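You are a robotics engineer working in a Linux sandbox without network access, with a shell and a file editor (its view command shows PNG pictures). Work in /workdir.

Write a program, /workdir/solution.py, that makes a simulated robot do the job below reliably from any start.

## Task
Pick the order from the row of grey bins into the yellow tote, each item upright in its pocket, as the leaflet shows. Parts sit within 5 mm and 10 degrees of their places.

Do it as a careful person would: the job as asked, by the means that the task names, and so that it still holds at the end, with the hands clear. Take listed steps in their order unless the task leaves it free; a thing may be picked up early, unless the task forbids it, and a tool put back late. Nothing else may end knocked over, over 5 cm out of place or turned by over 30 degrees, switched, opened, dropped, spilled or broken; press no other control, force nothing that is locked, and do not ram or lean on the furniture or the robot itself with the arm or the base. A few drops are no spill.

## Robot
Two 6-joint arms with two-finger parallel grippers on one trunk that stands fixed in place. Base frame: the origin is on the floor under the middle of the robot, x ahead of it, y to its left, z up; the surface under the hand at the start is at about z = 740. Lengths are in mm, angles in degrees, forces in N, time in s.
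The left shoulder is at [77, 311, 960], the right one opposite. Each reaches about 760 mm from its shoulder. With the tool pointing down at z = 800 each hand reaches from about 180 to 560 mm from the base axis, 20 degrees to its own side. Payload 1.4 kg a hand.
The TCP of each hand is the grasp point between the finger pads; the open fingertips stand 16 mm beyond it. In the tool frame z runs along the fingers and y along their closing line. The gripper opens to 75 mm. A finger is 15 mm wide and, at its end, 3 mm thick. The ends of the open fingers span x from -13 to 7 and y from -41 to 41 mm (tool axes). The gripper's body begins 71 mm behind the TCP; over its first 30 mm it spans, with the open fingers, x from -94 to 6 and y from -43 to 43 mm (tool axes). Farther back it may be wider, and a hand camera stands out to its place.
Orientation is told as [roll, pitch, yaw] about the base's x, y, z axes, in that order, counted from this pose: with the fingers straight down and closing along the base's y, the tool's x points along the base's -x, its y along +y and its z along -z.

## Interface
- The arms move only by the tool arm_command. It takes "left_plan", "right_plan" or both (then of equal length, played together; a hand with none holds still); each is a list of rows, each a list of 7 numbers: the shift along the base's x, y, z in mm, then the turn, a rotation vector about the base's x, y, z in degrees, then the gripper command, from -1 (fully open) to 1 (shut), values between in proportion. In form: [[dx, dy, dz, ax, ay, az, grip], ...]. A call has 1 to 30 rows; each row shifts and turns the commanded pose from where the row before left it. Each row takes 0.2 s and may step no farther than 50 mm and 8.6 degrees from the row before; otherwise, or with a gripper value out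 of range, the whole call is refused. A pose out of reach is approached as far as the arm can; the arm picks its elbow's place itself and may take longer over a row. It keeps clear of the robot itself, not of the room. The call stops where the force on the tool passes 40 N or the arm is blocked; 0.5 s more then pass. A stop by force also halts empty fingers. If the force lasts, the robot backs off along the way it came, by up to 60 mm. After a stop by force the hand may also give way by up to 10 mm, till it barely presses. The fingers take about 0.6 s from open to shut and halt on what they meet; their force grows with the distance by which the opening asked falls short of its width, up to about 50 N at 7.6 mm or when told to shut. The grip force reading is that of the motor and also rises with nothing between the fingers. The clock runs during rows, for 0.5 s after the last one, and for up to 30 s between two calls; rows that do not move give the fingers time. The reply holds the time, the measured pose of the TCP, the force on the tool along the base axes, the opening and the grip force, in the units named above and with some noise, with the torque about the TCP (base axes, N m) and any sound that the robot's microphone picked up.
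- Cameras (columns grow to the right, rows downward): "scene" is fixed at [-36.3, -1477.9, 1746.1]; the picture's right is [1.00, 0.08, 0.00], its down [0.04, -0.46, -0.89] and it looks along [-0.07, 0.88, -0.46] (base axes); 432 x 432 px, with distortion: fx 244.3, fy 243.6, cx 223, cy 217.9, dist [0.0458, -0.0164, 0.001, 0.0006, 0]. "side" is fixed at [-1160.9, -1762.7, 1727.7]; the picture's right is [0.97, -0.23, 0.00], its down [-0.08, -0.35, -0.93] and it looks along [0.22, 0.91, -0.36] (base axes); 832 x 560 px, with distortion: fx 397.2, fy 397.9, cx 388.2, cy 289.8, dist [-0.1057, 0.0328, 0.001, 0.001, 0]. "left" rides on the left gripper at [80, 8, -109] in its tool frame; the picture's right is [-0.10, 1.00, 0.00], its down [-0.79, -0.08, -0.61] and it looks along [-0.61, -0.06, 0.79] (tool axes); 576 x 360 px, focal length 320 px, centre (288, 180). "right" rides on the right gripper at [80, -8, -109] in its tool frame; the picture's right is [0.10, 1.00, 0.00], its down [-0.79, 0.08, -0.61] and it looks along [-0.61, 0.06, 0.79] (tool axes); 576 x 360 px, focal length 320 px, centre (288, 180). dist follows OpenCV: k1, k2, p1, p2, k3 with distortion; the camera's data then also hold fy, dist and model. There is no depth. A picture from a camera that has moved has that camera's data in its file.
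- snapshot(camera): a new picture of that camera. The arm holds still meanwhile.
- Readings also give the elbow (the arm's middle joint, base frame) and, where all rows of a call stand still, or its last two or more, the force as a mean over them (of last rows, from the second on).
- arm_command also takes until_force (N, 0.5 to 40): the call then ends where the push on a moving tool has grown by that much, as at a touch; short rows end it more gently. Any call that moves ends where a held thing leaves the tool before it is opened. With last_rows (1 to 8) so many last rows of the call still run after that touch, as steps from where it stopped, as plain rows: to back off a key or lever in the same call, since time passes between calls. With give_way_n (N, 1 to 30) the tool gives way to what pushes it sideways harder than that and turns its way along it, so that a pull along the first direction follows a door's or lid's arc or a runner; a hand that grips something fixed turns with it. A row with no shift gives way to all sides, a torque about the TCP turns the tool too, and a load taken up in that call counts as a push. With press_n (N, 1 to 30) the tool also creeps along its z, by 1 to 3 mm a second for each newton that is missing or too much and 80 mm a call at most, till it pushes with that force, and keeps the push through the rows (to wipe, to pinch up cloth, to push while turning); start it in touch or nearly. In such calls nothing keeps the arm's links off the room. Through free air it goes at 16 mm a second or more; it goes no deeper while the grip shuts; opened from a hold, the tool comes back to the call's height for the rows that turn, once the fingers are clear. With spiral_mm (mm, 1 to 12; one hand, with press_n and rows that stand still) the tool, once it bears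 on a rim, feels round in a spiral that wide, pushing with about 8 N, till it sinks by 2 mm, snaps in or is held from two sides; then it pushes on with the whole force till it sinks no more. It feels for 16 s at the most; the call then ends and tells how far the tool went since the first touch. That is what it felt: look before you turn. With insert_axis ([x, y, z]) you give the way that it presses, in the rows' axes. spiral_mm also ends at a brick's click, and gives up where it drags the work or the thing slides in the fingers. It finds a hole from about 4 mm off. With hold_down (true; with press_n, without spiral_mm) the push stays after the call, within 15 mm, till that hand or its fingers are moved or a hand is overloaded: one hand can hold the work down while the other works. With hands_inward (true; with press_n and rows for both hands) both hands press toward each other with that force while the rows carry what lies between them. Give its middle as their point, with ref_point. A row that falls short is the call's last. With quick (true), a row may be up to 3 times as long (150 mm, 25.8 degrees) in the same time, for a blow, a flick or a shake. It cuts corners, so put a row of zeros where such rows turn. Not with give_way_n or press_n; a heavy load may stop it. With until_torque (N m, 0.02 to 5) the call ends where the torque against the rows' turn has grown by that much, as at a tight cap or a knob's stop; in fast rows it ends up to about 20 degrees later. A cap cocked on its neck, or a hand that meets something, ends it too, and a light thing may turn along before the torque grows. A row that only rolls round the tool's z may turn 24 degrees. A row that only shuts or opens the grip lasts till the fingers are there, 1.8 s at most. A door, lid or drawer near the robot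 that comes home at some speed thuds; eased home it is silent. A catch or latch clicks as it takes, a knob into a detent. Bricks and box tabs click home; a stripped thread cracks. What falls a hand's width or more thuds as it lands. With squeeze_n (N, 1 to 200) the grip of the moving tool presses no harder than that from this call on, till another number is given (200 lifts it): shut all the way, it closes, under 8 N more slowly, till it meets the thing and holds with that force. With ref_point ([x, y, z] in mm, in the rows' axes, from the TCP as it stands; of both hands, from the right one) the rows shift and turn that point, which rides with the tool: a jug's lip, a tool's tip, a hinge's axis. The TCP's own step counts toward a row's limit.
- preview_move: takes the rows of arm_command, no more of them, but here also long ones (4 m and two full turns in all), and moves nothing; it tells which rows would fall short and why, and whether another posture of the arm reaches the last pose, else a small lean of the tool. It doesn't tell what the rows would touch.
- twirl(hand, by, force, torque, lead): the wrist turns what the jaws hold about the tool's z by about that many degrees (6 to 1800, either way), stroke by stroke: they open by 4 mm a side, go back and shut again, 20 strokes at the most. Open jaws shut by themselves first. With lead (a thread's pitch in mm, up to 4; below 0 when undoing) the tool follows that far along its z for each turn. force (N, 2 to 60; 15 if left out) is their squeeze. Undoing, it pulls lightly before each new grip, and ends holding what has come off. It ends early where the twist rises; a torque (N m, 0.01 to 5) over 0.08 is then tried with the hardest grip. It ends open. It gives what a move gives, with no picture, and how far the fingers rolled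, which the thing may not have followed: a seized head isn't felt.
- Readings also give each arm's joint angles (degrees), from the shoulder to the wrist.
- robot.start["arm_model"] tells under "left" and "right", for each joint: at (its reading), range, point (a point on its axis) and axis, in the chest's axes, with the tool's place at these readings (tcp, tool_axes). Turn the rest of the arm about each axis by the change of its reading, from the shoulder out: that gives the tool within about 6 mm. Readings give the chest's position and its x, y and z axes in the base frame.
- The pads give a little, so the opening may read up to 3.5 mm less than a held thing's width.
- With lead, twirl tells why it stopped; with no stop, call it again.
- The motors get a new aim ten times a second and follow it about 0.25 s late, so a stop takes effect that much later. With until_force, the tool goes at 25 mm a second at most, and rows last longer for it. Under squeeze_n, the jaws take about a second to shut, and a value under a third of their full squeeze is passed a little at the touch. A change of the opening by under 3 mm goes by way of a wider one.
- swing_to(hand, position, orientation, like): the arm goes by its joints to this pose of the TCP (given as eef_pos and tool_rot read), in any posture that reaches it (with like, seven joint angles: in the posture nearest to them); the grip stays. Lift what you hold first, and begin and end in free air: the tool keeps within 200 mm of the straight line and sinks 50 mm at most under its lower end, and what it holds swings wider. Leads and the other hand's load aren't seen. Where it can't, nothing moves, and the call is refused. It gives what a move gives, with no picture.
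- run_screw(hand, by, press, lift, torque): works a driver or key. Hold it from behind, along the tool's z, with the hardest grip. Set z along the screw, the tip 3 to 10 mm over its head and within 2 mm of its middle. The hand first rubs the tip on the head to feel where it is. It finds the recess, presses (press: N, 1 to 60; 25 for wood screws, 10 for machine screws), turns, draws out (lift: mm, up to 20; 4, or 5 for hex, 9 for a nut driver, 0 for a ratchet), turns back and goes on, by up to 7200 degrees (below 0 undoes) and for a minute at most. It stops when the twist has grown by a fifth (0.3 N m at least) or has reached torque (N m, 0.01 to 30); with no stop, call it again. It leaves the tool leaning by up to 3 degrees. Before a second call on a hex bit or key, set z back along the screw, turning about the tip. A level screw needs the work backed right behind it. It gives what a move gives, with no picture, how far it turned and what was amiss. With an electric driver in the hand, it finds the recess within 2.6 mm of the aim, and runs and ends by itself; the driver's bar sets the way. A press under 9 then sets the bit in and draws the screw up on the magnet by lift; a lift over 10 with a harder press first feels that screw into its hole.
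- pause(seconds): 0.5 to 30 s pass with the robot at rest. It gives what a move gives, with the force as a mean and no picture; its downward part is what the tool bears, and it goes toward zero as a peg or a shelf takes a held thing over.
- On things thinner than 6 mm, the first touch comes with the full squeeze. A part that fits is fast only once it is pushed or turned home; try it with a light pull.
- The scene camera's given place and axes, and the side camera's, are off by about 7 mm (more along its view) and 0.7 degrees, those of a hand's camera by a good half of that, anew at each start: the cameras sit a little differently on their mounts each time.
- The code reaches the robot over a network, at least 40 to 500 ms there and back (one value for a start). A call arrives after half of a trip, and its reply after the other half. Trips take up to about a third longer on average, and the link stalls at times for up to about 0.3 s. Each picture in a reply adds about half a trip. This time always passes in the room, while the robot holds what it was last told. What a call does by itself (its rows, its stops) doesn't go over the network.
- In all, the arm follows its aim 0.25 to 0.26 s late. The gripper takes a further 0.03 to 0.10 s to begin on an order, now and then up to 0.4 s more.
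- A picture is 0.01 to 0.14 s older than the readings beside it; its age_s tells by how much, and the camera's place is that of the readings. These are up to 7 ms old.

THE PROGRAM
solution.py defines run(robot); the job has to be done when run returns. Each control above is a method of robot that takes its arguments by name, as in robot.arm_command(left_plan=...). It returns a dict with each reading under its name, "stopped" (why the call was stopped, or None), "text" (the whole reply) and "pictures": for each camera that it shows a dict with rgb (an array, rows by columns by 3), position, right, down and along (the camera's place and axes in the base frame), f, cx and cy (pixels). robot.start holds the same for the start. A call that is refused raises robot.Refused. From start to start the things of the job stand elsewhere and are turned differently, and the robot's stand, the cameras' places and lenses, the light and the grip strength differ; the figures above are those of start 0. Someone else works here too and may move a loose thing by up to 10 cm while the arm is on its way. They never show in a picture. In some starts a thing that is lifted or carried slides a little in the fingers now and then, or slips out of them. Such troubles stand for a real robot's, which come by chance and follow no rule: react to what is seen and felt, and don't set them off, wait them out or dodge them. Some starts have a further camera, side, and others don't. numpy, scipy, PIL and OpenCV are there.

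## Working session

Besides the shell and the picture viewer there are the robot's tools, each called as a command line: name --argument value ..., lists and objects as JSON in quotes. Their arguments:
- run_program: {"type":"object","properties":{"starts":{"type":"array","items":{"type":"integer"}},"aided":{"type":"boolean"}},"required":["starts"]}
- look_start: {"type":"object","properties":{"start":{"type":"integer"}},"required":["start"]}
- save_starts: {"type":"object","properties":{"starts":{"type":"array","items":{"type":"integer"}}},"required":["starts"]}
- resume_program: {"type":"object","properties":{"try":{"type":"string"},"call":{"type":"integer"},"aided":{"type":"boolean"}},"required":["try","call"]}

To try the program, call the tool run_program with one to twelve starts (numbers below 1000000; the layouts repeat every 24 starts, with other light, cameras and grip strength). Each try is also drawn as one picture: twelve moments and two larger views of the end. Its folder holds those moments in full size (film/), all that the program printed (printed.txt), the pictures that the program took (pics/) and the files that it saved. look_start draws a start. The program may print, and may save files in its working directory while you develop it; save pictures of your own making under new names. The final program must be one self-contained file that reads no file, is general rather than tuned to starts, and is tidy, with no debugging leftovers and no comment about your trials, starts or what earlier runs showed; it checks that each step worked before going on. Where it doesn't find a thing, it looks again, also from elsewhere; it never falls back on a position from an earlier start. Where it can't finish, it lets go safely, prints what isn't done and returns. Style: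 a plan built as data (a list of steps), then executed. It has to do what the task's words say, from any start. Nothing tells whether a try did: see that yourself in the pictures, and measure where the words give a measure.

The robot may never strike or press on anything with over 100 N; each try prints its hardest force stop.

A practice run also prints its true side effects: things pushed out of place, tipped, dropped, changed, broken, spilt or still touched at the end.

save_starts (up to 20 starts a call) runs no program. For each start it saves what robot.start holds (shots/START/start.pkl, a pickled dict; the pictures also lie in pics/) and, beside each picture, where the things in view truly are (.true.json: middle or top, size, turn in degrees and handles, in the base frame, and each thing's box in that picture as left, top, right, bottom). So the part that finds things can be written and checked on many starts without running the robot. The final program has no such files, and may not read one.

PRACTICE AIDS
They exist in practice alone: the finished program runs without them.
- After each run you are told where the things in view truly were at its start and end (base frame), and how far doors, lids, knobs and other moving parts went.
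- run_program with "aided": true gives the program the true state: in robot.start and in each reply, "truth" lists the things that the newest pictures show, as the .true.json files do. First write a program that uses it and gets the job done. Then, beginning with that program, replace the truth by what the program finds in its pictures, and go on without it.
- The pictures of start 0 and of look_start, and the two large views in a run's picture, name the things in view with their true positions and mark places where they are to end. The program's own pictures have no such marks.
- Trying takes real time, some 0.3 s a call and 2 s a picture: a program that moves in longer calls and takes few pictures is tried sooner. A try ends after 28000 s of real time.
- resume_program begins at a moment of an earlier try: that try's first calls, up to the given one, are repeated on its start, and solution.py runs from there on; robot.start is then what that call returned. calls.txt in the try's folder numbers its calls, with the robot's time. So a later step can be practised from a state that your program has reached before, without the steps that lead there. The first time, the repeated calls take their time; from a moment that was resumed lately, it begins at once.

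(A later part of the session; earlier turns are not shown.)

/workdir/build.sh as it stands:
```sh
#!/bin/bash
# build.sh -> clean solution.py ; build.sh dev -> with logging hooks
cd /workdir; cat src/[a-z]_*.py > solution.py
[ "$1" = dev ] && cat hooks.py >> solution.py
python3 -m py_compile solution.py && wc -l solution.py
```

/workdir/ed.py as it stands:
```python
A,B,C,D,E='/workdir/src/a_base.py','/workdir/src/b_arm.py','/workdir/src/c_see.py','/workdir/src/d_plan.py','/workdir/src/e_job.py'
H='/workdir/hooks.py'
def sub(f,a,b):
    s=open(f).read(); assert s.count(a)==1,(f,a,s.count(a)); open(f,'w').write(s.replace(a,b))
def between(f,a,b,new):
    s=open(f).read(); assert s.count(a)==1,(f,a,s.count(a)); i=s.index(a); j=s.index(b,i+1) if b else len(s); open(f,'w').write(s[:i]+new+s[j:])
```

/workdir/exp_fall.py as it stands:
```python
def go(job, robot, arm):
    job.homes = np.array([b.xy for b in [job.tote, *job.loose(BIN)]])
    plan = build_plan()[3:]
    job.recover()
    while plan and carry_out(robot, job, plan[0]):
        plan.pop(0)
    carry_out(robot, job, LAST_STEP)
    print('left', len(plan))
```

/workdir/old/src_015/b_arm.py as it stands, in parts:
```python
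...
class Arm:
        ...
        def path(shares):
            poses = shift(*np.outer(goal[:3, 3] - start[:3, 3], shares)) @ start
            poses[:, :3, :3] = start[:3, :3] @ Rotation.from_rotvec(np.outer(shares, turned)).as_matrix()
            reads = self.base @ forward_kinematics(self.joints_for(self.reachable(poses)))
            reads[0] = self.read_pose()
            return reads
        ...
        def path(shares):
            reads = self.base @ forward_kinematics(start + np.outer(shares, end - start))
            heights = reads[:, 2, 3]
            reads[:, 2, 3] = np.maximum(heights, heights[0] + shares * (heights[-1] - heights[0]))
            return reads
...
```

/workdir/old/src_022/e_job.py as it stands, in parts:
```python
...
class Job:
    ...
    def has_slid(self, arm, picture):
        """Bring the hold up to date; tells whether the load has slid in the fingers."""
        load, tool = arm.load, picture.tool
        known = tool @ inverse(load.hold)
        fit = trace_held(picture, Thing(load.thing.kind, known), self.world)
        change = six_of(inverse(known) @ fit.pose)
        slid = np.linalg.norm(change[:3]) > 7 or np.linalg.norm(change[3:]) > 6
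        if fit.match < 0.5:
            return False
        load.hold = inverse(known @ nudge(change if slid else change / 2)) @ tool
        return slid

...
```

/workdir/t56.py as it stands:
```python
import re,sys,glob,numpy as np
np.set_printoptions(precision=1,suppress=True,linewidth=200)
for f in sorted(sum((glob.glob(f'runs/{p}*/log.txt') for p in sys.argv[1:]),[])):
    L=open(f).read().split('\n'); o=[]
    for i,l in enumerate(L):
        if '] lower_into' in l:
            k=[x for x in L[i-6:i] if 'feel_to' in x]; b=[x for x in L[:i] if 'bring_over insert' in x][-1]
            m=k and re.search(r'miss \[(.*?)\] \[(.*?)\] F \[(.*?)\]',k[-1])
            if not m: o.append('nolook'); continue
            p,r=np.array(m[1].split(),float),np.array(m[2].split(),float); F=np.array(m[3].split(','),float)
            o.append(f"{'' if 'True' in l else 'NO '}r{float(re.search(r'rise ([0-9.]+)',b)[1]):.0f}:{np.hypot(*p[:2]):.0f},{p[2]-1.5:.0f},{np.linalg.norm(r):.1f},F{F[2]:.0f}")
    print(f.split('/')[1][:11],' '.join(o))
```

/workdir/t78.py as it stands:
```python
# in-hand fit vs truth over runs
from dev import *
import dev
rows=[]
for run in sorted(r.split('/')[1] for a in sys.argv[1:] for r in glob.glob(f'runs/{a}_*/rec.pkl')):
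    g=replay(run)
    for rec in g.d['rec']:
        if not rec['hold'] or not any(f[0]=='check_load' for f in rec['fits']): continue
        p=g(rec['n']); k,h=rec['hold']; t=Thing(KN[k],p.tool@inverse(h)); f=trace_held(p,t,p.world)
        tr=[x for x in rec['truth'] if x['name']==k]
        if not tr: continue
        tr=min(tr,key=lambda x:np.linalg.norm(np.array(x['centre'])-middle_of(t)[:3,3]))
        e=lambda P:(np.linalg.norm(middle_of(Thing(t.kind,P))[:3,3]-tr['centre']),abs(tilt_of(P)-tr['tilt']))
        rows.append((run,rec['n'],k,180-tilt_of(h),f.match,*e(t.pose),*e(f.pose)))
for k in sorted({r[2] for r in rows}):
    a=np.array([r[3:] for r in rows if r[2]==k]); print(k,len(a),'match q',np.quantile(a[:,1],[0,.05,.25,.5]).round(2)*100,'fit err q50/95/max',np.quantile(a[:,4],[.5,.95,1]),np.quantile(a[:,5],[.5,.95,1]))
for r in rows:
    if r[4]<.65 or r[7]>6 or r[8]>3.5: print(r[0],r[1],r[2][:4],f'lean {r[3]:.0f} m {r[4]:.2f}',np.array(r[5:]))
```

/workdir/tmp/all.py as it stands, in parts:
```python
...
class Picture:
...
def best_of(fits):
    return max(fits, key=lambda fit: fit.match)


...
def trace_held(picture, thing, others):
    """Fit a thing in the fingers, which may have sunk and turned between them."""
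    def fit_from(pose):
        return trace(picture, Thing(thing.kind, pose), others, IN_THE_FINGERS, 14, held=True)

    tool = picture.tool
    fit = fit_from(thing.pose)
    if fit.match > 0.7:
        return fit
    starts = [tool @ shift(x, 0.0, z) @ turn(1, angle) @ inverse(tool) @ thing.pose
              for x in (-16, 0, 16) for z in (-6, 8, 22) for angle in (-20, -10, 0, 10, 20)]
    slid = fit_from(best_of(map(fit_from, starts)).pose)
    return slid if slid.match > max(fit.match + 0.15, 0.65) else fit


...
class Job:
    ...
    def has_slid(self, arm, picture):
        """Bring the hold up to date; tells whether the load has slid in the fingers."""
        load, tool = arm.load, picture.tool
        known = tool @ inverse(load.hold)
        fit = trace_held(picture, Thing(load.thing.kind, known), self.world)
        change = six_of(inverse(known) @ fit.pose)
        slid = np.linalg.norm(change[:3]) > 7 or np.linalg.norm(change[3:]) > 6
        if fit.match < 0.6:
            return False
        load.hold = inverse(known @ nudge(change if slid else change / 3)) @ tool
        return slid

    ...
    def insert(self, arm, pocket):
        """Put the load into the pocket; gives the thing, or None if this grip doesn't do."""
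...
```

```bash
cd /workdir && cat > /tmp/e9.py <<'EOF'
import sys,re; sys.path.insert(0,'/workdir')
from ed import *
sub(C,'''    slid = fit_from(best_of(map(fit_from, starts)).pose)
    return slid if slid.match > max(fit.match + 0.15, 0.65) else fit
''','''    slid = fit_from(max(map(fit_from, starts), key=support).pose)
    return slid if support(slid) > 1.3 * support(fit) else fit
''')
sub(C,'''    tool = picture.tool
    fit = fit_from(thing.pose)''','''    def support(fit):
        return fit.match * len(fit.sighting.points) if fit.sighting else 0.0

    tool = picture.tool
    fit = fit_from(thing.pose)''')
sub(E,'if fit.match < 0.6:\n            return False','if fit.match < 0.5:\n            return False')
EOF
python3 /tmp/e9.py; python3 t78.py 022 025 021 | awk '/match q/ || $9>0 {print}' | cut -c1-110
```

```text
crayon box 56 match q [52. 65. 82. 92.] fit err q50/95/max [ 2.5 14.8 38.6] [0.5 2.2 6.6]
fairy light box 49 match q [74. 78. 86. 91.] fit err q50/95/max [ 2.7 14.  15.2] [0.5 2.4 3.1]
mint tin 77 match q [42. 58. 67. 75.] fit err q50/95/max [ 3.1 15.  23. ] [0.6 3.5 8.7]
vitamin jar 74 match q [41. 56. 72. 76.] fit err q50/95/max [ 2.4 17.2 21.5] [0.5 1.3 2.7]
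021_start17 46 vita lean 55 m 0.41 [4.  0.8 7.1 0.2]
021_start17 47 vita lean 55 m 0.53 [1.8 0.2 1.7 0.6]
021_start5 23 vita lean 50 m 0.75 [23.6  0.1 21.5  0.2]
021_start5 24 vita lean 49 m 0.76 [19.   0.7 16.9  0.6]
021_start5 28 vita lean 40 m 0.77 [24.   0.4 21.4  0. ]
021_start5 29 vita lean 40 m 0.76 [22.5  0.1 20.   0. ]
021_start5 30 vita lean 40 m 0.80 [20.9  0.2 16.8  1.2]
021_start5 34 vita lean 45 m 0.78 [20.   0.7 17.6  0.8]
021_start5 35 vita lean 45 m 0.78 [17.6  0.1 15.1  0.4]
021_start5 40 fair lean 35 m 0.94 [16.8  0.5 14.1  1.1]
021_start5 41 fair lean 34 m 0.94 [17.7  0.2 15.2  0.6]
021_start5 48 fair lean 20 m 0.97 [15.9  0.1 14.1  0.5]
021_start5 49 fair lean 20 m 0.99 [15.4  1.  13.2  0.4]
021_start5 52 fair lean 50 m 0.88 [14.6  0.3 13.7  1.1]
021_start5 53 fair lean 49 m 0.94 [14.6  0.8 13.2  0.2]
021_start5 57 mint lean 50 m 0.87 [18.9  0.5 15.5  1.2]
021_start5 58 mint lean 51 m 0.85 [17.6  0.3 14.9  1.5]
021_start5 62 mint lean 35 m 0.69 [19.3  0.1 18.6  0.7]
021_start5 63 mint lean 42 m 0.78 [27.9  6.7 13.8  0.8]
021_start5 64 mint lean 41 m 0.77 [26.7  6.6 14.4  0.5]
021_start5 68 mint lean 25 m 0.67 [22.   0.7 23.   2.1]
021_start5 69 mint lean 25 m 0.81 [19.7  0.9 15.5  0.1]
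021_start5 73 cray lean 20 m 0.82 [11.9  0.5 12.8  0.2]
021_start5 74 cray lean 20 m 0.82 [13.6  0.2 12.9  0.3]
021_start5 78 cray lean 30 m 0.94 [13.3  0.4 14.3  0.2]
021_start5 79 cray lean 30 m 0.93 [15.   0.7 16.5  3. ]
021_start8 31 vita lean 50 m 0.53 [6.1 0.3 6.2 0.4]
021_start8 32 vita lean 49 m 0.52 [5.3 0.2 6.5 0.2]
021_start8 49 fair lean 0 m 0.85 [6.9 0.1 6.1 0.3]
021_start8 58 mint lean 65 m 0.84 [4.9 0.2 6.5 0.5]
021_start8 62 mint lean 40 m 0.76 [5.5 0.2 6.7 0.7]
021_start8 67 mint lean 35 m 0.75 [6.4 0.1 6.1 0.2]
021_start8 68 mint lean 34 m 0.76 [3.5 0.4 6.3 1. ]
021_start8 72 cray lean 45 m 0.90 [6.2 0.4 6.5 0.4]
021_start8 78 cray lean 37 m 0.92 [3.8 0.7 7.1 1.3]
022_start1 39 vita lean 55 m 0.64 [3.2 0.2 1.8 1.2]
022_start1 74 mint lean 20 m 0.63 [2.5 0.7 3.5 1.5]
022_start1 81 mint lean 40 m 0.62 [8.2 1.  3.  1.9]
022_start12 39 fair lean 50 m 0.79 [8.3 0.6 8.3 0.2]
022_start12 40 fair lean 50 m 0.84 [10.2  0.9 10.   2.1]
022_start12 44 fair lean 60 m 0.80 [9.5 0.3 8.6 0.3]
022_start12 67 mint lean 60 m 0.85 [8.5 0.6 6.1 0.9]
022_start26 62 mint lean 45 m 0.62 [7.1 0.6 2.8 0.1]
022_start31 58 mint lean 42 m 0.62 [17.3 19.1  1.6  4. ]
022_start31 59 mint lean 42 m 0.60 [17.9 19.8  2.1  3.5]
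022_start35 43 vita lean 50 m 0.57 [1.5 0.1 1.2 1. ]
022_start35 44 vita lean 50 m 0.57 [2.4 0.2 2.4 1.5]
022_start35 63 mint lean 55 m 0.59 [0.7 0.2 1.2 0.1]
022_start35 64 mint lean 55 m 0.62 [0.8 0.1 1.5 0.4]
022_start35 69 mint lean 55 m 0.56 [7.2 0.7 2.1 2.7]
022_start35 70 mint lean 55 m 0.42 [7.  0.7 3.2 0.4]
022_start38 60 mint lean 60 m 0.70 [7.4 1.4 6.3 0.2]
022_start38 69 cray lean 68 m 0.54 [4.6 0.6 1.8 0.7]
022_start38 70 cray lean 69 m 0.52 [5.6 0.3 0.9 1.1]
022_start38 71 cray lean 68 m 0.64 [34.7  0.5 38.6  6.6]
022_start38 72 cray lean 69 m 0.70 [36.7  0.6 38.4  2. ]
022_start5 28 vita lean 40 m 0.74 [9.7 0.8 6.8 0.3]
022_start5 58 mint lean 35 m 0.73 [9.2 0.8 7.4 0.4]
025_start12 19 mint lean 110 m 0.63 [5.  9.2 3.8 8.3]
025_start12 20 mint lean 110 m 0.58 [3.  9.  2.9 8.7]
025_start12 26 mint lean 70 m 0.58 [4.5 1.6 1.7 2.6]
025_start12 28 mint lean 70 m 0.64 [4.4 0.4 2.7 0. ]
025_start12 29 mint lean 70 m 0.58 [5.5 1.9 3.  1.6]
025_start12 32 mint lean 70 m 0.64 [5.3 6.8 3.3 1.3]
```

```bash
cd /workdir && cp -r src old/src_026 && ./build.sh dev
```

```text
1981 solution.py
```

run_program --starts '[39,40,43,44,46,47,57,24,27,28]' --aided true

```text
start 39: the program ran to its end; ended at 868 s after 415 calls; force stops 0; side effects: none; picture: runs/026_start39/film.png
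truly, at the start (base frame, mm): order tote middle [598.0, -29.0, 762.0], turned -100.0 degrees; mint tin middle [284.0, -32.0, 783.0], turned -150.0 degrees; mint tin middle [586.0, -308.0, 783.0], turned 16.0 degrees; vitamin jar middle [561.0, 221.0, 783.0], turned 105.0 degrees; crayon box middle [441.0, -505.0, 786.0], turned -86.0 degrees; crayon box middle [338.0, -385.0, 790.0], turned -50.0 degrees; vitamin jar middle [513.0, 436.0, 783.0], turned 170.0 degrees; vitamin jar middle [633.0, 312.0, 783.0], turned 66.0 degrees; mint tin middle [390.0, -94.0, 787.0], turned -96.0 degrees; fairy light box middle [369.0, 150.0, 789.0], turned 157.0 degrees; fairy light box middle [344.0, 67.0, 789.0], turned -88.0 degrees; liquorice tin middle [343.0, -165.0, 787.0], turned -137.0 degrees; fourth pick bin middle [378.0, -350.0, 772.0], turned -90.0 degrees; zinc jar middle [343.0, 381.0, 787.0], turned -70.0 degrees; chalk box middle [411.0, -395.0, 786.0], turned -86.0 degrees; third pick bin middle [378.0, -120.0, 772.0], turned -90.0 degrees
truly, at the end (base frame, mm): order tote middle [598.0, -29.0, 762.0], turned -100.0 degrees; mint tin middle [581.0, 116.0, 789.0], turned -147.0 degrees; mint tin middle [567.0, 45.0, 789.0], turned 74.0 degrees; vitamin jar middle [556.0, -22.0, 789.0], turned 86.0 degrees; crayon box middle [544.0, -91.0, 792.0], turned 80.0 degrees; crayon box middle [532.0, -159.0, 792.0], turned 79.0 degrees; vitamin jar middle [652.0, 31.0, 789.0], turned 119.0 degrees; vitamin jar middle [663.0, 99.0, 789.0], turned 56.0 degrees; mint tin middle [639.0, -35.0, 789.0], turned -136.0 degrees; fairy light box middle [627.0, -103.0, 791.0], turned 80.0 degrees; fairy light box middle [615.0, -171.0, 791.0], turned -100.0 degrees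; zinc jar middle [343.0, 381.0, 787.0], turned -70.0 degrees; chalk box middle [411.0, -395.0, 786.0], turned -86.0 degrees; first pick bin middle [378.0, 340.0, 772.0], turned -90.0 degrees; fourth pick bin middle [378.0, -350.0, 772.0], turned -90.0 degrees; liquorice tin middle [343.0, -165.0, 787.0], turned -137.0 degrees

start 40: the program ran to its end; ended at 644 s after 398 calls; force stops 0; side effects: none; picture: runs/026_start40/film.png
truly, at the start (base frame, mm): order tote middle [587.0, 64.0, 762.0], turned -95.0 degrees; mint tin middle [639.0, -209.0, 783.0], turned 0.0 degrees; mint tin middle [323.0, -38.0, 787.0], turned 70.0 degrees; vitamin jar middle [647.0, 321.0, 783.0], turned 54.0 degrees; crayon box middle [448.0, -303.0, 790.0], turned -104.0 degrees; crayon box middle [333.0, -285.0, 786.0], turned -83.0 degrees; vitamin jar middle [556.0, 518.0, 783.0], turned -167.0 degrees; vitamin jar middle [333.0, 319.0, 787.0], turned 111.0 degrees; mint tin middle [404.0, -61.0, 787.0], turned -157.0 degrees; fairy light box middle [360.0, 205.0, 789.0], turned 76.0 degrees; fairy light box middle [342.0, 124.0, 789.0], turned -86.0 degrees; liquorice tin middle [325.0, -115.0, 787.0], turned -140.0 degrees; third pick bin middle [362.0, -71.0, 772.0], turned -93.0 degrees; zinc jar middle [343.0, 431.0, 787.0], turned -70.0 degrees; first pick bin middle [378.0, 390.0, 772.0], turned -90.0 degrees; bulb box middle [409.0, 133.0, 783.0], turned -83.0 degrees
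truly, at the end (base frame, mm): order tote middle [587.0, 64.0, 762.0], turned -95.0 degrees; mint tin middle [550.0, 136.0, 789.0], turned 73.0 degrees; mint tin middle [628.0, 62.0, 789.0], turned 61.0 degrees; vitamin jar middle [642.0, 197.0, 789.0], turned 18.0 degrees; vitamin jar middle [637.0, 128.0, 789.0], turned -164.0 degrees; vitamin jar middle [545.0, 69.0, 789.0], turned 40.0 degrees; mint tin middle [559.0, 205.0, 789.0], turned -155.0 degrees; fairy light box middle [622.0, -9.0, 791.0], turned 84.0 degrees; fairy light box middle [615.0, -76.0, 791.0], turned -95.0 degrees; first pick bin middle [378.0, 389.0, 772.0], turned -90.0 degrees; chalk box middle [494.0, -400.0, 786.0], turned -98.0 degrees; fourth pick bin middle [471.0, -350.0, 772.0], turned -102.0 degrees; second pick bin middle [373.0, 173.0, 772.0], turned -85.0 degrees; liquorice tin middle [325.0, -115.0, 787.0], turned -140.0 degrees; bulb box middle [409.0, 133.0, 783.0], turned -83.0 degrees

start 43: the program ran to its end; ended at 855 s after 481 calls; force stops 0; side effects: none; picture: runs/026_start43/film.png
truly, at the start (base frame, mm): order tote middle [593.0, 105.0, 762.0], turned 98.0 degrees; mint tin middle [419.0, -59.0, 787.0], turned -125.0 degrees; vitamin jar middle [494.0, 515.0, 783.0], turned -111.0 degrees; crayon box middle [355.0, -256.0, 790.0], turned -16.0 degrees; crayon box middle [503.0, -207.0, 786.0], turned -20.0 degrees; vitamin jar middle [338.0, 382.0, 787.0], turned -91.0 degrees; vitamin jar middle [425.0, 587.0, 783.0], turned -7.0 degrees; mint tin middle [423.0, 26.0, 787.0], turned -43.0 degrees; fairy light box middle [386.0, 234.0, 789.0], turned 109.0 degrees; fairy light box middle [541.0, 373.0, 785.0], turned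 144.0 degrees; zinc jar middle [333.0, 468.0, 787.0], turned -67.0 degrees; chalk box middle [405.0, -326.0, 786.0], turned -88.0 degrees; fourth pick bin middle [374.0, -281.0, 772.0], turned -92.0 degrees; first pick bin middle [369.0, 428.0, 772.0], turned -87.0 degrees; second pick bin middle [363.0, 204.0, 772.0], turned -86.0 degrees; liquorice tin middle [352.0, -59.0, 787.0], turned -137.0 degrees
truly, at the end (base frame, mm): order tote middle [593.0, 105.0, 762.0], turned 98.0 degrees; mint tin middle [551.0, 100.0, 789.0], turned 113.0 degrees; mint tin middle [653.0, -27.0, 789.0], turned -106.0 degrees; vitamin jar middle [637.0, 109.0, 789.0], turned -176.0 degrees; crayon box middle [616.0, 245.0, 792.0], turned 98.0 degrees; crayon box middle [628.0, 181.0, 792.0], turned 98.0 degrees; vitamin jar middle [559.0, 31.0, 789.0], turned -148.0 degrees; vitamin jar middle [569.0, -38.0, 789.0], turned -85.0 degrees; mint tin middle [646.0, 44.0, 789.0], turned -47.0 degrees; fairy light box middle [533.0, 235.0, 791.0], turned -172.0 degrees; fairy light box middle [542.0, 168.0, 791.0], turned 98.0 degrees; first pick bin middle [369.0, 428.0, 772.0], turned -87.0 degrees; chalk box middle [405.0, -326.0, 786.0], turned -88.0 degrees; fourth pick bin middle [374.0, -281.0, 772.0], turned -92.0 degrees; second pick bin middle [363.0, 204.0, 772.0], turned -86.0 degrees; balm middle [400.0, -775.0, 771.0], turned -90.0 degrees

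start 44: the program ran to its end; ended at 760 s after 468 calls; force stops 0; side effects: none; picture: runs/026_start44/film.png
truly, at the start (base frame, mm): order tote middle [588.0, 45.0, 762.0], turned -89.0 degrees; mint tin middle [415.0, -91.0, 787.0], turned 118.0 degrees; mint tin middle [581.0, -190.0, 783.0], turned -71.0 degrees; vitamin jar middle [565.0, 282.0, 783.0], turned -163.0 degrees; crayon box middle [327.0, -277.0, 790.0], turned -87.0 degrees; crayon box middle [332.0, -363.0, 790.0], turned -89.0 degrees; vitamin jar middle [359.0, 401.0, 787.0], turned -93.0 degrees; vitamin jar middle [646.0, 320.0, 783.0], turned -39.0 degrees; mint tin middle [487.0, -251.0, 783.0], turned 4.0 degrees; fairy light box middle [439.0, 221.0, 789.0], turned 29.0 degrees; fairy light box middle [370.0, 132.0, 789.0], turned -11.0 degrees; liquorice tin middle [333.0, -97.0, 787.0], turned -137.0 degrees; third pick bin middle [368.0, -51.0, 772.0], turned -89.0 degrees; zinc jar middle [356.0, 486.0, 787.0], turned -69.0 degrees; fourth pick bin middle [363.0, -316.0, 772.0], turned -85.0 degrees; first pick bin middle [391.0, 446.0, 772.0], turned -89.0 degrees
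truly, at the end (base frame, mm): order tote middle [588.0, 45.0, 762.0], turned -89.0 degrees; mint tin middle [630.0, 47.0, 789.0], turned 106.0 degrees; mint tin middle [542.0, 114.0, 789.0], turned -6.0 degrees; vitamin jar middle [629.0, 183.0, 789.0], turned -179.0 degrees; crayon box middle [546.0, -94.0, 792.0], turned -89.0 degrees; vitamin jar middle [545.0, 45.0, 789.0], turned -145.0 degrees; vitamin jar middle [630.0, 115.0, 789.0], turned -69.0 degrees; mint tin middle [543.0, 184.0, 789.0], turned -22.0 degrees; fairy light box middle [632.0, -22.0, 791.0], turned 1.0 degrees; fairy light box middle [631.0, -91.0, 791.0], turned 1.0 degrees; zinc jar middle [356.0, 486.0, 787.0], turned -69.0 degrees; chalk box middle [399.0, -357.0, 786.0], turned -81.0 degrees; first pick bin middle [391.0, 446.0, 772.0], turned -89.0 degrees; fourth pick bin middle [363.0, -316.0, 772.0], turned -85.0 degrees; second pick bin middle [400.0, 161.0, 772.0], turned -91.0 degrees; liquorice tin middle [333.0, -97.0, 787.0], turned -137.0 degrees

start 46: the program ran to its end; ended at 737 s after 485 calls; force stops 0; side effects: none; picture: runs/026_start46/film.png
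truly, at the start (base frame, mm): order tote middle [608.0, 91.0, 762.0], turned -82.0 degrees; mint tin middle [327.0, 6.0, 787.0], turned -99.0 degrees; mint tin middle [391.0, -80.0, 787.0], turned -126.0 degrees; vitamin jar middle [504.0, 589.0, 783.0], turned 177.0 degrees; crayon box middle [346.0, -208.0, 790.0], turned -92.0 degrees; crayon box middle [509.0, -457.0, 786.0], turned -23.0 degrees; vitamin jar middle [408.0, 612.0, 783.0], turned 58.0 degrees; vitamin jar middle [613.0, 433.0, 783.0], turned 88.0 degrees; mint tin middle [406.0, 23.0, 787.0], turned 48.0 degrees; fairy light box middle [365.0, 201.0, 789.0], turned -151.0 degrees; fairy light box middle [611.0, 350.0, 785.0], turned -57.0 degrees; liquorice tin middle [324.0, -79.0, 787.0], turned -138.0 degrees; zinc jar middle [343.0, 481.0, 787.0], turned -70.0 degrees; third pick bin middle [360.0, -35.0, 772.0], turned -91.0 degrees; first pick bin middle [378.0, 440.0, 772.0], turned -90.0 degrees; fourth pick bin middle [378.0, -250.0, 772.0], turned -90.0 degrees
truly, at the end (base frame, mm): order tote middle [608.0, 91.0, 762.0], turned -82.0 degrees; mint tin middle [651.0, 97.0, 789.0], turned -79.0 degrees; mint tin middle [554.0, 153.0, 789.0], turned -179.0 degrees; vitamin jar middle [632.0, 233.0, 789.0], turned 143.0 degrees; crayon box middle [574.0, 17.0, 792.0], turned -82.0 degrees; crayon box middle [583.0, -53.0, 792.0], turned -83.0 degrees; vitamin jar middle [643.0, 165.0, 789.0], turned 4.0 degrees; vitamin jar middle [566.0, 86.0, 789.0], turned 77.0 degrees; mint tin middle [547.0, 222.0, 789.0], turned 90.0 degrees; fairy light box middle [668.0, -40.0, 791.0], turned -173.0 degrees; fairy light box middle [658.0, 29.0, 791.0], turned 8.0 degrees; zinc jar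 middle [343.0, 481.0, 787.0], turned -70.0 degrees; first pick bin middle [378.0, 440.0, 772.0], turned -90.0 degrees; chalk box middle [411.0, -294.0, 786.0], turned -86.0 degrees; fourth pick bin middle [378.0, -250.0, 772.0], turned -90.0 degrees; second pick bin middle [396.0, 204.0, 772.0], turned -89.0 degrees
put vitamin jar 1 into its pocket: the vitamin jar is not where it was seen

start 47: the program ran to its end; ended at 612 s after 397 calls; force stops 0; side effects: none; picture: runs/026_start47/film.png
truly, at the start (base frame, mm): order tote middle [604.0, 20.0, 762.0], turned -99.0 degrees; mint tin middle [417.0, -105.0, 787.0], turned -125.0 degrees; vitamin jar middle [351.0, 346.0, 787.0], turned 113.0 degrees; crayon box middle [459.0, -312.0, 790.0], turned -122.0 degrees; crayon box middle [496.0, -217.0, 786.0], turned 142.0 degrees; vitamin jar middle [586.0, 314.0, 783.0], turned 12.0 degrees; vitamin jar middle [394.0, 441.0, 787.0], turned -128.0 degrees; mint tin middle [283.0, -30.0, 783.0], turned 2.0 degrees; fairy light box middle [496.0, 352.0, 785.0], turned -9.0 degrees; fairy light box middle [343.0, 128.0, 789.0], turned -93.0 degrees; zinc jar middle [325.0, 433.0, 787.0], turned -64.0 degrees; first pick bin middle [363.0, 395.0, 772.0], turned -85.0 degrees; fourth pick bin middle [482.0, -375.0, 772.0], turned -72.0 degrees; chalk box middle [527.0, -407.0, 786.0], turned -68.0 degrees; second pick bin middle [379.0, 173.0, 772.0], turned -92.0 degrees; liquorice tin middle [349.0, -106.0, 787.0], turned -137.0 degrees
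truly, at the end (base frame, mm): order tote middle [604.0, 20.0, 762.0], turned -99.0 degrees; mint tin middle [646.0, 15.0, 789.0], turned 160.0 degrees; mint tin middle [572.0, 95.0, 789.0], turned -128.0 degrees; vitamin jar middle [669.0, 149.0, 789.0], turned 39.0 degrees; crayon box middle [551.0, -43.0, 792.0], turned -99.0 degrees; crayon box middle [539.0, -111.0, 792.0], turned -99.0 degrees; vitamin jar middle [563.0, 26.0, 789.0], turned -18.0 degrees; vitamin jar middle [657.0, 82.0, 789.0], turned -143.0 degrees; mint tin middle [581.0, 165.0, 789.0], turned -18.0 degrees; fairy light box middle [634.0, -52.0, 791.0], turned -9.0 degrees; fairy light box middle [623.0, -123.0, 791.0], turned -99.0 degrees; first pick bin middle [363.0, 395.0, 772.0], turned -85.0 degrees; fourth pick bin middle [482.0, -375.0, 772.0], turned -72.0 degrees; chalk box middle [527.0, -407.0, 786.0], turned -68.0 degrees; second pick bin middle [379.0, 173.0, 772.0], turned -92.0 degrees; bulb box middle [411.0, 129.0, 783.0], turned -90.0 degrees

start 57: the program ran to its end; ended at 832 s after 516 calls; force stops 0; side effects: none; picture: runs/026_start57/film.png
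truly, at the start (base frame, mm): order tote middle [629.0, 108.0, 762.0], turned -88.0 degrees; mint tin middle [394.0, 26.0, 787.0], turned -30.0 degrees; mint tin middle [469.0, -65.0, 787.0], turned -124.0 degrees; vitamin jar middle [466.0, 451.0, 787.0], turned -74.0 degrees; crayon box middle [425.0, -215.0, 790.0], turned -66.0 degrees; crayon box middle [555.0, -128.0, 786.0], turned 46.0 degrees; vitamin jar middle [393.0, 409.0, 787.0], turned 168.0 degrees; vitamin jar middle [658.0, 385.0, 783.0], turned 96.0 degrees; mint tin middle [471.0, 20.0, 787.0], turned -42.0 degrees; fairy light box middle [576.0, 367.0, 785.0], turned 45.0 degrees; fairy light box middle [374.0, 288.0, 789.0], turned 53.0 degrees; liquorice tin middle [401.0, -66.0, 787.0], turned -137.0 degrees; zinc jar middle [381.0, 521.0, 787.0], turned -58.0 degrees; third pick bin middle [436.0, -21.0, 772.0], turned -90.0 degrees; first pick bin middle [423.0, 488.0, 772.0], turned -78.0 degrees; fourth pick bin middle [415.0, -268.0, 772.0], turned -98.0 degrees
truly, at the end (base frame, mm): order tote middle [628.0, 109.0, 762.0], turned -89.0 degrees; mint tin middle [583.0, 244.0, 789.0], turned -23.0 degrees; mint tin middle [583.0, 176.0, 789.0], turned -127.0 degrees; vitamin jar middle [668.0, 246.0, 789.0], turned -95.0 degrees; crayon box middle [587.0, 39.0, 792.0], turned -88.0 degrees; crayon box middle [589.0, -28.0, 792.0], turned 91.0 degrees; vitamin jar middle [584.0, 107.0, 789.0], turned 171.0 degrees; vitamin jar middle [668.0, 179.0, 789.0], turned 135.0 degrees; mint tin middle [673.0, 110.0, 789.0], turned -53.0 degrees; fairy light box middle [673.0, 42.0, 791.0], turned 1.0 degrees; fairy light box middle [673.0, -29.0, 791.0], turned 91.0 degrees; zinc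 jar middle [381.0, 521.0, 787.0], turned -58.0 degrees; first pick bin middle [423.0, 488.0, 772.0], turned -78.0 degrees; chalk box middle [442.0, -316.0, 786.0], turned -94.0 degrees; fourth pick bin middle [415.0, -268.0, 772.0], turned -98.0 degrees; second pick bin middle [406.0, 235.0, 772.0], turned -86.0 degrees
put vitamin jar 1 into its pocket: the vitamin jar is not where it was seen

start 24: the program ran to its end; ended at 573 s after 404 calls; force stops 0; side effects: none; picture: runs/026_start24/film.png
truly, at the start (base frame, mm): order tote middle [610.0, 66.0, 762.0], turned -83.0 degrees; mint tin middle [326.0, -31.0, 787.0], turned -96.0 degrees; mint tin middle [565.0, -242.0, 783.0], turned -82.0 degrees; vitamin jar middle [563.0, 345.0, 783.0], turned -173.0 degrees; crayon box middle [317.0, -231.0, 790.0], turned 10.0 degrees; crayon box middle [391.0, -428.0, 786.0], turned -121.0 degrees; vitamin jar middle [347.0, 346.0, 787.0], turned 60.0 degrees; vitamin jar middle [546.0, 428.0, 783.0], turned -144.0 degrees; mint tin middle [401.0, -113.0, 787.0], turned -22.0 degrees; fairy light box middle [413.0, 207.0, 789.0], turned 111.0 degrees; fairy light box middle [334.0, 103.0, 789.0], turned -95.0 degrees; zinc jar middle [329.0, 448.0, 787.0], turned -73.0 degrees; first pick bin middle [361.0, 405.0, 772.0], turned -94.0 degrees; chalk box middle [404.0, -344.0, 786.0], turned -79.0 degrees; fourth pick bin middle [365.0, -304.0, 772.0], turned -83.0 degrees; second pick bin middle [372.0, 146.0, 772.0], turned -94.0 degrees
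truly, at the end (base frame, mm): order tote middle [610.0, 66.0, 762.0], turned -83.0 degrees; mint tin middle [558.0, 129.0, 789.0], turned -143.0 degrees; mint tin middle [549.0, 197.0, 789.0], turned -120.0 degrees; vitamin jar middle [634.0, 207.0, 789.0], turned 167.0 degrees; crayon box middle [575.0, -8.0, 792.0], turned 97.0 degrees; crayon box middle [583.0, -76.0, 792.0], turned -83.0 degrees; vitamin jar middle [567.0, 61.0, 789.0], turned -47.0 degrees; vitamin jar middle [646.0, 138.0, 789.0], turned -165.0 degrees; mint tin middle [652.0, 72.0, 789.0], turned -26.0 degrees; fairy light box middle [669.0, -65.0, 791.0], turned 97.0 degrees; fairy light box middle [661.0, 2.0, 791.0], turned -84.0 degrees; first pick bin middle [361.0, 405.0, 772.0], turned -94.0 degrees; chalk box middle [403.0, -342.0, 786.0], turned -79.0 degrees; fourth pick bin middle [365.0, -302.0, 772.0], turned -83.0 degrees; second pick bin middle [372.0, 147.0, 772.0], turned -94.0 degrees; liquorice tin middle [327.0, -117.0, 787.0], turned -135.0 degrees

start 27: the program ran to its end; ended at 811 s after 408 calls; force stops 0; side effects: none; picture: runs/026_start27/film.png
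truly, at the start (base frame, mm): order tote middle [576.0, 164.0, 762.0], turned -92.0 degrees; mint tin middle [340.0, 97.0, 787.0], turned 169.0 degrees; mint tin middle [509.0, -101.0, 783.0], turned 72.0 degrees; vitamin jar middle [601.0, 409.0, 783.0], turned -1.0 degrees; crayon box middle [346.0, -180.0, 790.0], turned 147.0 degrees; crayon box middle [412.0, -361.0, 786.0], turned 122.0 degrees; vitamin jar middle [414.0, 475.0, 787.0], turned -132.0 degrees; vitamin jar middle [584.0, 514.0, 783.0], turned 55.0 degrees; mint tin middle [422.0, 73.0, 787.0], turned 64.0 degrees; fairy light box middle [398.0, 314.0, 789.0], turned 175.0 degrees; fairy light box middle [340.0, 209.0, 789.0], turned -89.0 degrees; liquorice tin middle [350.0, -12.0, 787.0], turned -132.0 degrees; bulb box middle [408.0, 214.0, 783.0], turned -86.0 degrees; second pick bin middle [373.0, 256.0, 772.0], turned -88.0 degrees; third pick bin middle [381.0, 36.0, 772.0], turned -85.0 degrees; fourth pick bin middle [384.0, -192.0, 772.0], turned -94.0 degrees
truly, at the end (base frame, mm): order tote middle [576.0, 164.0, 762.0], turned -92.0 degrees; mint tin middle [534.0, 235.0, 789.0], turned -150.0 degrees; mint tin middle [619.0, 164.0, 789.0], turned 108.0 degrees; vitamin jar middle [622.0, 299.0, 789.0], turned -48.0 degrees; crayon box middle [530.0, 95.0, 792.0], turned 89.0 degrees; crayon box middle [528.0, 27.0, 792.0], turned -92.0 degrees; vitamin jar middle [532.0, 165.0, 789.0], turned -130.0 degrees; vitamin jar middle [620.0, 232.0, 789.0], turned 28.0 degrees; mint tin middle [537.0, 303.0, 789.0], turned 53.0 degrees; fairy light box middle [614.0, 26.0, 791.0], turned 178.0 degrees; fairy light box middle [616.0, 95.0, 791.0], turned -91.0 degrees; zinc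 jar middle [348.0, 534.0, 787.0], turned -80.0 degrees; first pick bin middle [375.0, 488.0, 772.0], turned -100.0 degrees; second pick bin middle [373.0, 256.0, 772.0], turned -88.0 degrees; chalk box middle [414.0, -238.0, 786.0], turned -90.0 degrees; bulb box middle [408.0, 214.0, 783.0], turned -86.0 degrees

start 28: the program ran to its end; ended at 648 s after 408 calls; force stops 0; side effects: none; picture: runs/026_start28/film.png
truly, at the start (base frame, mm): order tote middle [531.0, -45.0, 762.0], turned 84.0 degrees; mint tin middle [290.0, -84.0, 787.0], turned -103.0 degrees; mint tin middle [347.0, -174.0, 787.0], turned -130.0 degrees; vitamin jar middle [446.0, 206.0, 783.0], turned 69.0 degrees; crayon box middle [352.0, -365.0, 790.0], turned -98.0 degrees; crayon box middle [265.0, -452.0, 790.0], turned -90.0 degrees; vitamin jar middle [549.0, 392.0, 783.0], turned 115.0 degrees; vitamin jar middle [566.0, 198.0, 783.0], turned 122.0 degrees; mint tin middle [543.0, -299.0, 783.0], turned -174.0 degrees; fairy light box middle [288.0, 95.0, 789.0], turned -69.0 degrees; fairy light box middle [468.0, 302.0, 785.0], turned 107.0 degrees; liquorice tin middle [280.0, -169.0, 787.0], turned -143.0 degrees; third pick bin middle [319.0, -127.0, 772.0], turned -96.0 degrees; zinc jar middle [293.0, 381.0, 787.0], turned -70.0 degrees; first pick bin middle [328.0, 340.0, 772.0], turned -90.0 degrees; bulb box middle [355.0, 82.0, 783.0], turned -90.0 degrees
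truly, at the end (base frame, mm): order tote middle [532.0, -45.0, 762.0], turned 84.0 degrees; mint tin middle [560.0, -186.0, 789.0], turned -173.0 degrees; mint tin middle [490.0, -39.0, 789.0], turned -35.0 degrees; vitamin jar middle [481.0, -110.0, 789.0], turned 43.0 degrees; crayon box middle [581.0, 20.0, 792.0], turned -95.0 degrees; vitamin jar middle [574.0, -48.0, 789.0], turned 80.0 degrees; vitamin jar middle [476.0, -180.0, 789.0], turned 61.0 degrees; mint tin middle [569.0, -116.0, 789.0], turned -103.0 degrees; fairy light box middle [495.0, 28.0, 791.0], turned 175.0 degrees; fairy light box middle [500.0, 95.0, 791.0], turned -95.0 degrees; chalk box middle [351.0, -442.0, 786.0], turned -86.0 degrees; zinc jar middle [293.0, 381.0, 787.0], turned -70.0 degrees; fourth pick bin middle [318.0, -398.0, 772.0], turned -90.0 degrees; first pick bin middle [328.0, 340.0, 772.0], turned -90.0 degrees; second pick bin middle [324.0, 126.0, 772.0], turned -92.0 degrees; third pick bin middle [319.0, -127.0, 772.0], turned -96.0 degrees
```

```bash
cd /workdir && cat judge.py | head -30; python3 judge.py 026; python3 t56.py 026 | tail -15; grep -c "lower_into False" runs/026_*/log.txt | tr '\n' ' '; grep -h "PRINT\|SLID\|end cpu" runs/026_*/log.txt | cut -c1-120
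```

```text
# judge.py NNN : one summary per try of that run number
import sys,glob,re,pickle,numpy as np
for d in sorted(glob.glob(f'/workdir/runs/{sys.argv[1]}_*'),key=lambda s:int(s.split('start')[1])):
    try: L=open(d+'/log.txt').read()
    except Exception: print(d,'no log'); continue
    ls=L.split('\n'); rec=pickle.load(open(d+'/rec.pkl','rb'))['rec']
    print('==',d.split('/')[-1],ls[-2][:30],'in',L.count('insert True'),'asides',L.count('] stand_aside'),'shots',L.count('  shots'),'short',L.count('SHORT'),'stops',L.count('stopped in row'))
    for l in ls:
        if 'PRINT' in l or 'Error' in l or 'insert False' in l or 'out of reach' in l: print('  ',l[:160])
    known=[]
    for r in rec:
        for t in r['truth'] or []:
            c=np.array(t['centre'])
            if not any(k[0]==t['name'] and np.linalg.norm(k[1]-c)<2.5 for k in known):
                if r['n']>20 and any(k[0]==t['name'] for k in known) and (c[2]<800 or 'bin' in t['name'] or not r['hold']) and not(t['foot_top_z'][0]==746) and 'leaflet' not in t['name'] and abs(c[1])<700: print('   moved: pic',r['n'],'call',r['call'],'hold' if r['hold'] else '',t['name'],c.round().tolist(),t['yaw'],'tilt',t['tilt'])
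                known.append((t['name'],c))
== 026_start24 [404   573] end cpu 60.5828597 in 10 asides 1 shots 2 short 4 stops 3
   moved: pic 45 call 226  fairy light box [490.0, -319.0, 785.0] -90.0 tilt 0
== 026_start27 [408   810] end cpu 62.6380558 in 10 asides 0 shots 1 short 0 stops 1
== 026_start28 [408   648] end cpu 64.7775384 in 10 asides 0 shots 1 short 3 stops 4
== 026_start39 [415   868] end cpu 61.3176569 in 10 asides 0 shots 0 short 2 stops 3
== 026_start40 [398   644] end cpu 56.6497418 in 10 asides 0 shots 0 short 7 stops 3
== 026_start43 [481   855] end cpu 73.5400338 in 10 asides 2 shots 1 short 14 stops 3
   [435   782] insert False cpu 2.6
   moved: pic 68 call 350  crayon box [370.0, 26.0, 790.0] 45.0 tilt 0
   moved: pic 86 call 450  crayon box [621.0, 429.0, 786.0] 104.0 tilt 0
== 026_start44 [468   760] end cpu 78.4501659 in 10 asides 1 shots 3 short 9 stops 6
   [358   582] insert False cpu 11.2
   moved: pic 69 call 371  mint tin [520.0, 477.0, 762.0] 10.0 tilt 90
== 026_start46 [485   737] end cpu 75.6521625 in 10 asides 0 shots 7 short 7 stops 5
   [ 86   120] PRINT put vitamin jar 1 into its pocket: the vitamin jar is not where it was seen
   moved: pic 22 call 86  vitamin jar [437.0, 685.0, 783.0] 57.0 tilt 0
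== 026_start47 [397   612] end cpu 54.5955452 in 10 asides 0 shots 1 short 2 stops 4
== 026_start57 [516   832] end cpu 81.2285525 in 10 asides 1 shots 0 short 15 stops 7
   [ 84   125] PRINT put vitamin jar 1 into its pocket: the vitamin jar is not where it was seen
   moved: pic 22 call 84  vitamin jar [629.0, 327.0, 783.0] 97.0 tilt 0
   moved: pic 65 call 310  fairy light box [540.0, 502.0, 785.0] 29.0 tilt 0
runs/026_start24/log.txt:0 runs/026_start27/log.txt:0 runs/026_start28/log.txt:0 runs/026_start39/log.txt:0 runs/026_start40/log.txt:0 runs/026_start43/log.txt:2 runs/026_start44/log.txt:2 runs/026_start46/log.txt:2 runs/026_start47/log.txt:0 runs/026_start57/log.txt:2 [404   573] end cpu 60.582859754
[312   597]   SLID pic 59 match 0.64 tilt 0 [ 9.1  0.8  0.5 -0.1 -0.4  0.3]
[316   603]   SLID pic 60 match 0.71 tilt 0 [-8.2 -0.4 -0.8  0.3  1.1 -0.6]
[322   612]   SLID pic 62 match 0.64 tilt 0 [ 7.1  0.2  0.9 -0.4 -1.3  0.1]
[408   810] end cpu 62.638055859
[408   648] end cpu 64.777538464
[415   868] end cpu 61.317656962
[321   508]   SLID pic 59 match 0.46 tilt 1 [ 14.8   3.3  -2.1   2.8 -14.4  -0.3]
[398   644] end cpu 56.649741825
[210   366]   SLID pic 43 match 0.93 tilt 5 [ 4.9  0.2 -8.1  0.3 -4.1  0.2]
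[416   755]   SLID pic 79 match 0.73 tilt 2 [  0.2 -16.8   2.2 -11.7  -0.2   2.3]
[435   782]   SLID pic 83 match 0.74 tilt 2 [ -0.6 -11.4   1.9  -7.    0.3  -0.9]
[481   855] end cpu 73.540033869
[340   554]   SLID pic 62 match 0.59 tilt 1 [-15.2  -0.    2.3   0.2  13.4  -0.4]
[358   582]   SLID pic 66 match 0.64 tilt 1 [-10.1  -0.4   0.6  -0.5   7.8   0.1]
[468   760] end cpu 78.450165939
[ 86   120] PRINT put vitamin jar 1 into its pocket: the vitamin jar is not where it was seen
[388   589]   SLID pic 77 match 0.80 tilt 1 [-14.8   0.1   0.7   0.1  10.9  -0.5]
[485   737] end cpu 75.652162557
[397   612] end cpu 54.595545204
[ 84   125] PRINT put vitamin jar 1 into its pocket: the vitamin jar is not where it was seen
[263   399]   SLID pic 57 match 0.75 tilt 0 [ 2.   0.8 -7.9  0.3 -2.1  0.2]
[516   832] end cpu 81.22855253Traceback (most recent call last):
  File "/workdir/t56.py", line 7, in <module>
    k=[x for x in L[i-6:i] if 'feel_to' in x]; b=[x for x in L[:i] if 'bring_over insert' in x][-1]
                                                 ~~~~~~~~~~~~~~~~~~~~~~~~~~~~~~~~~~~~~~~~~~~~~~^^^^
IndexError: list index out of range
```

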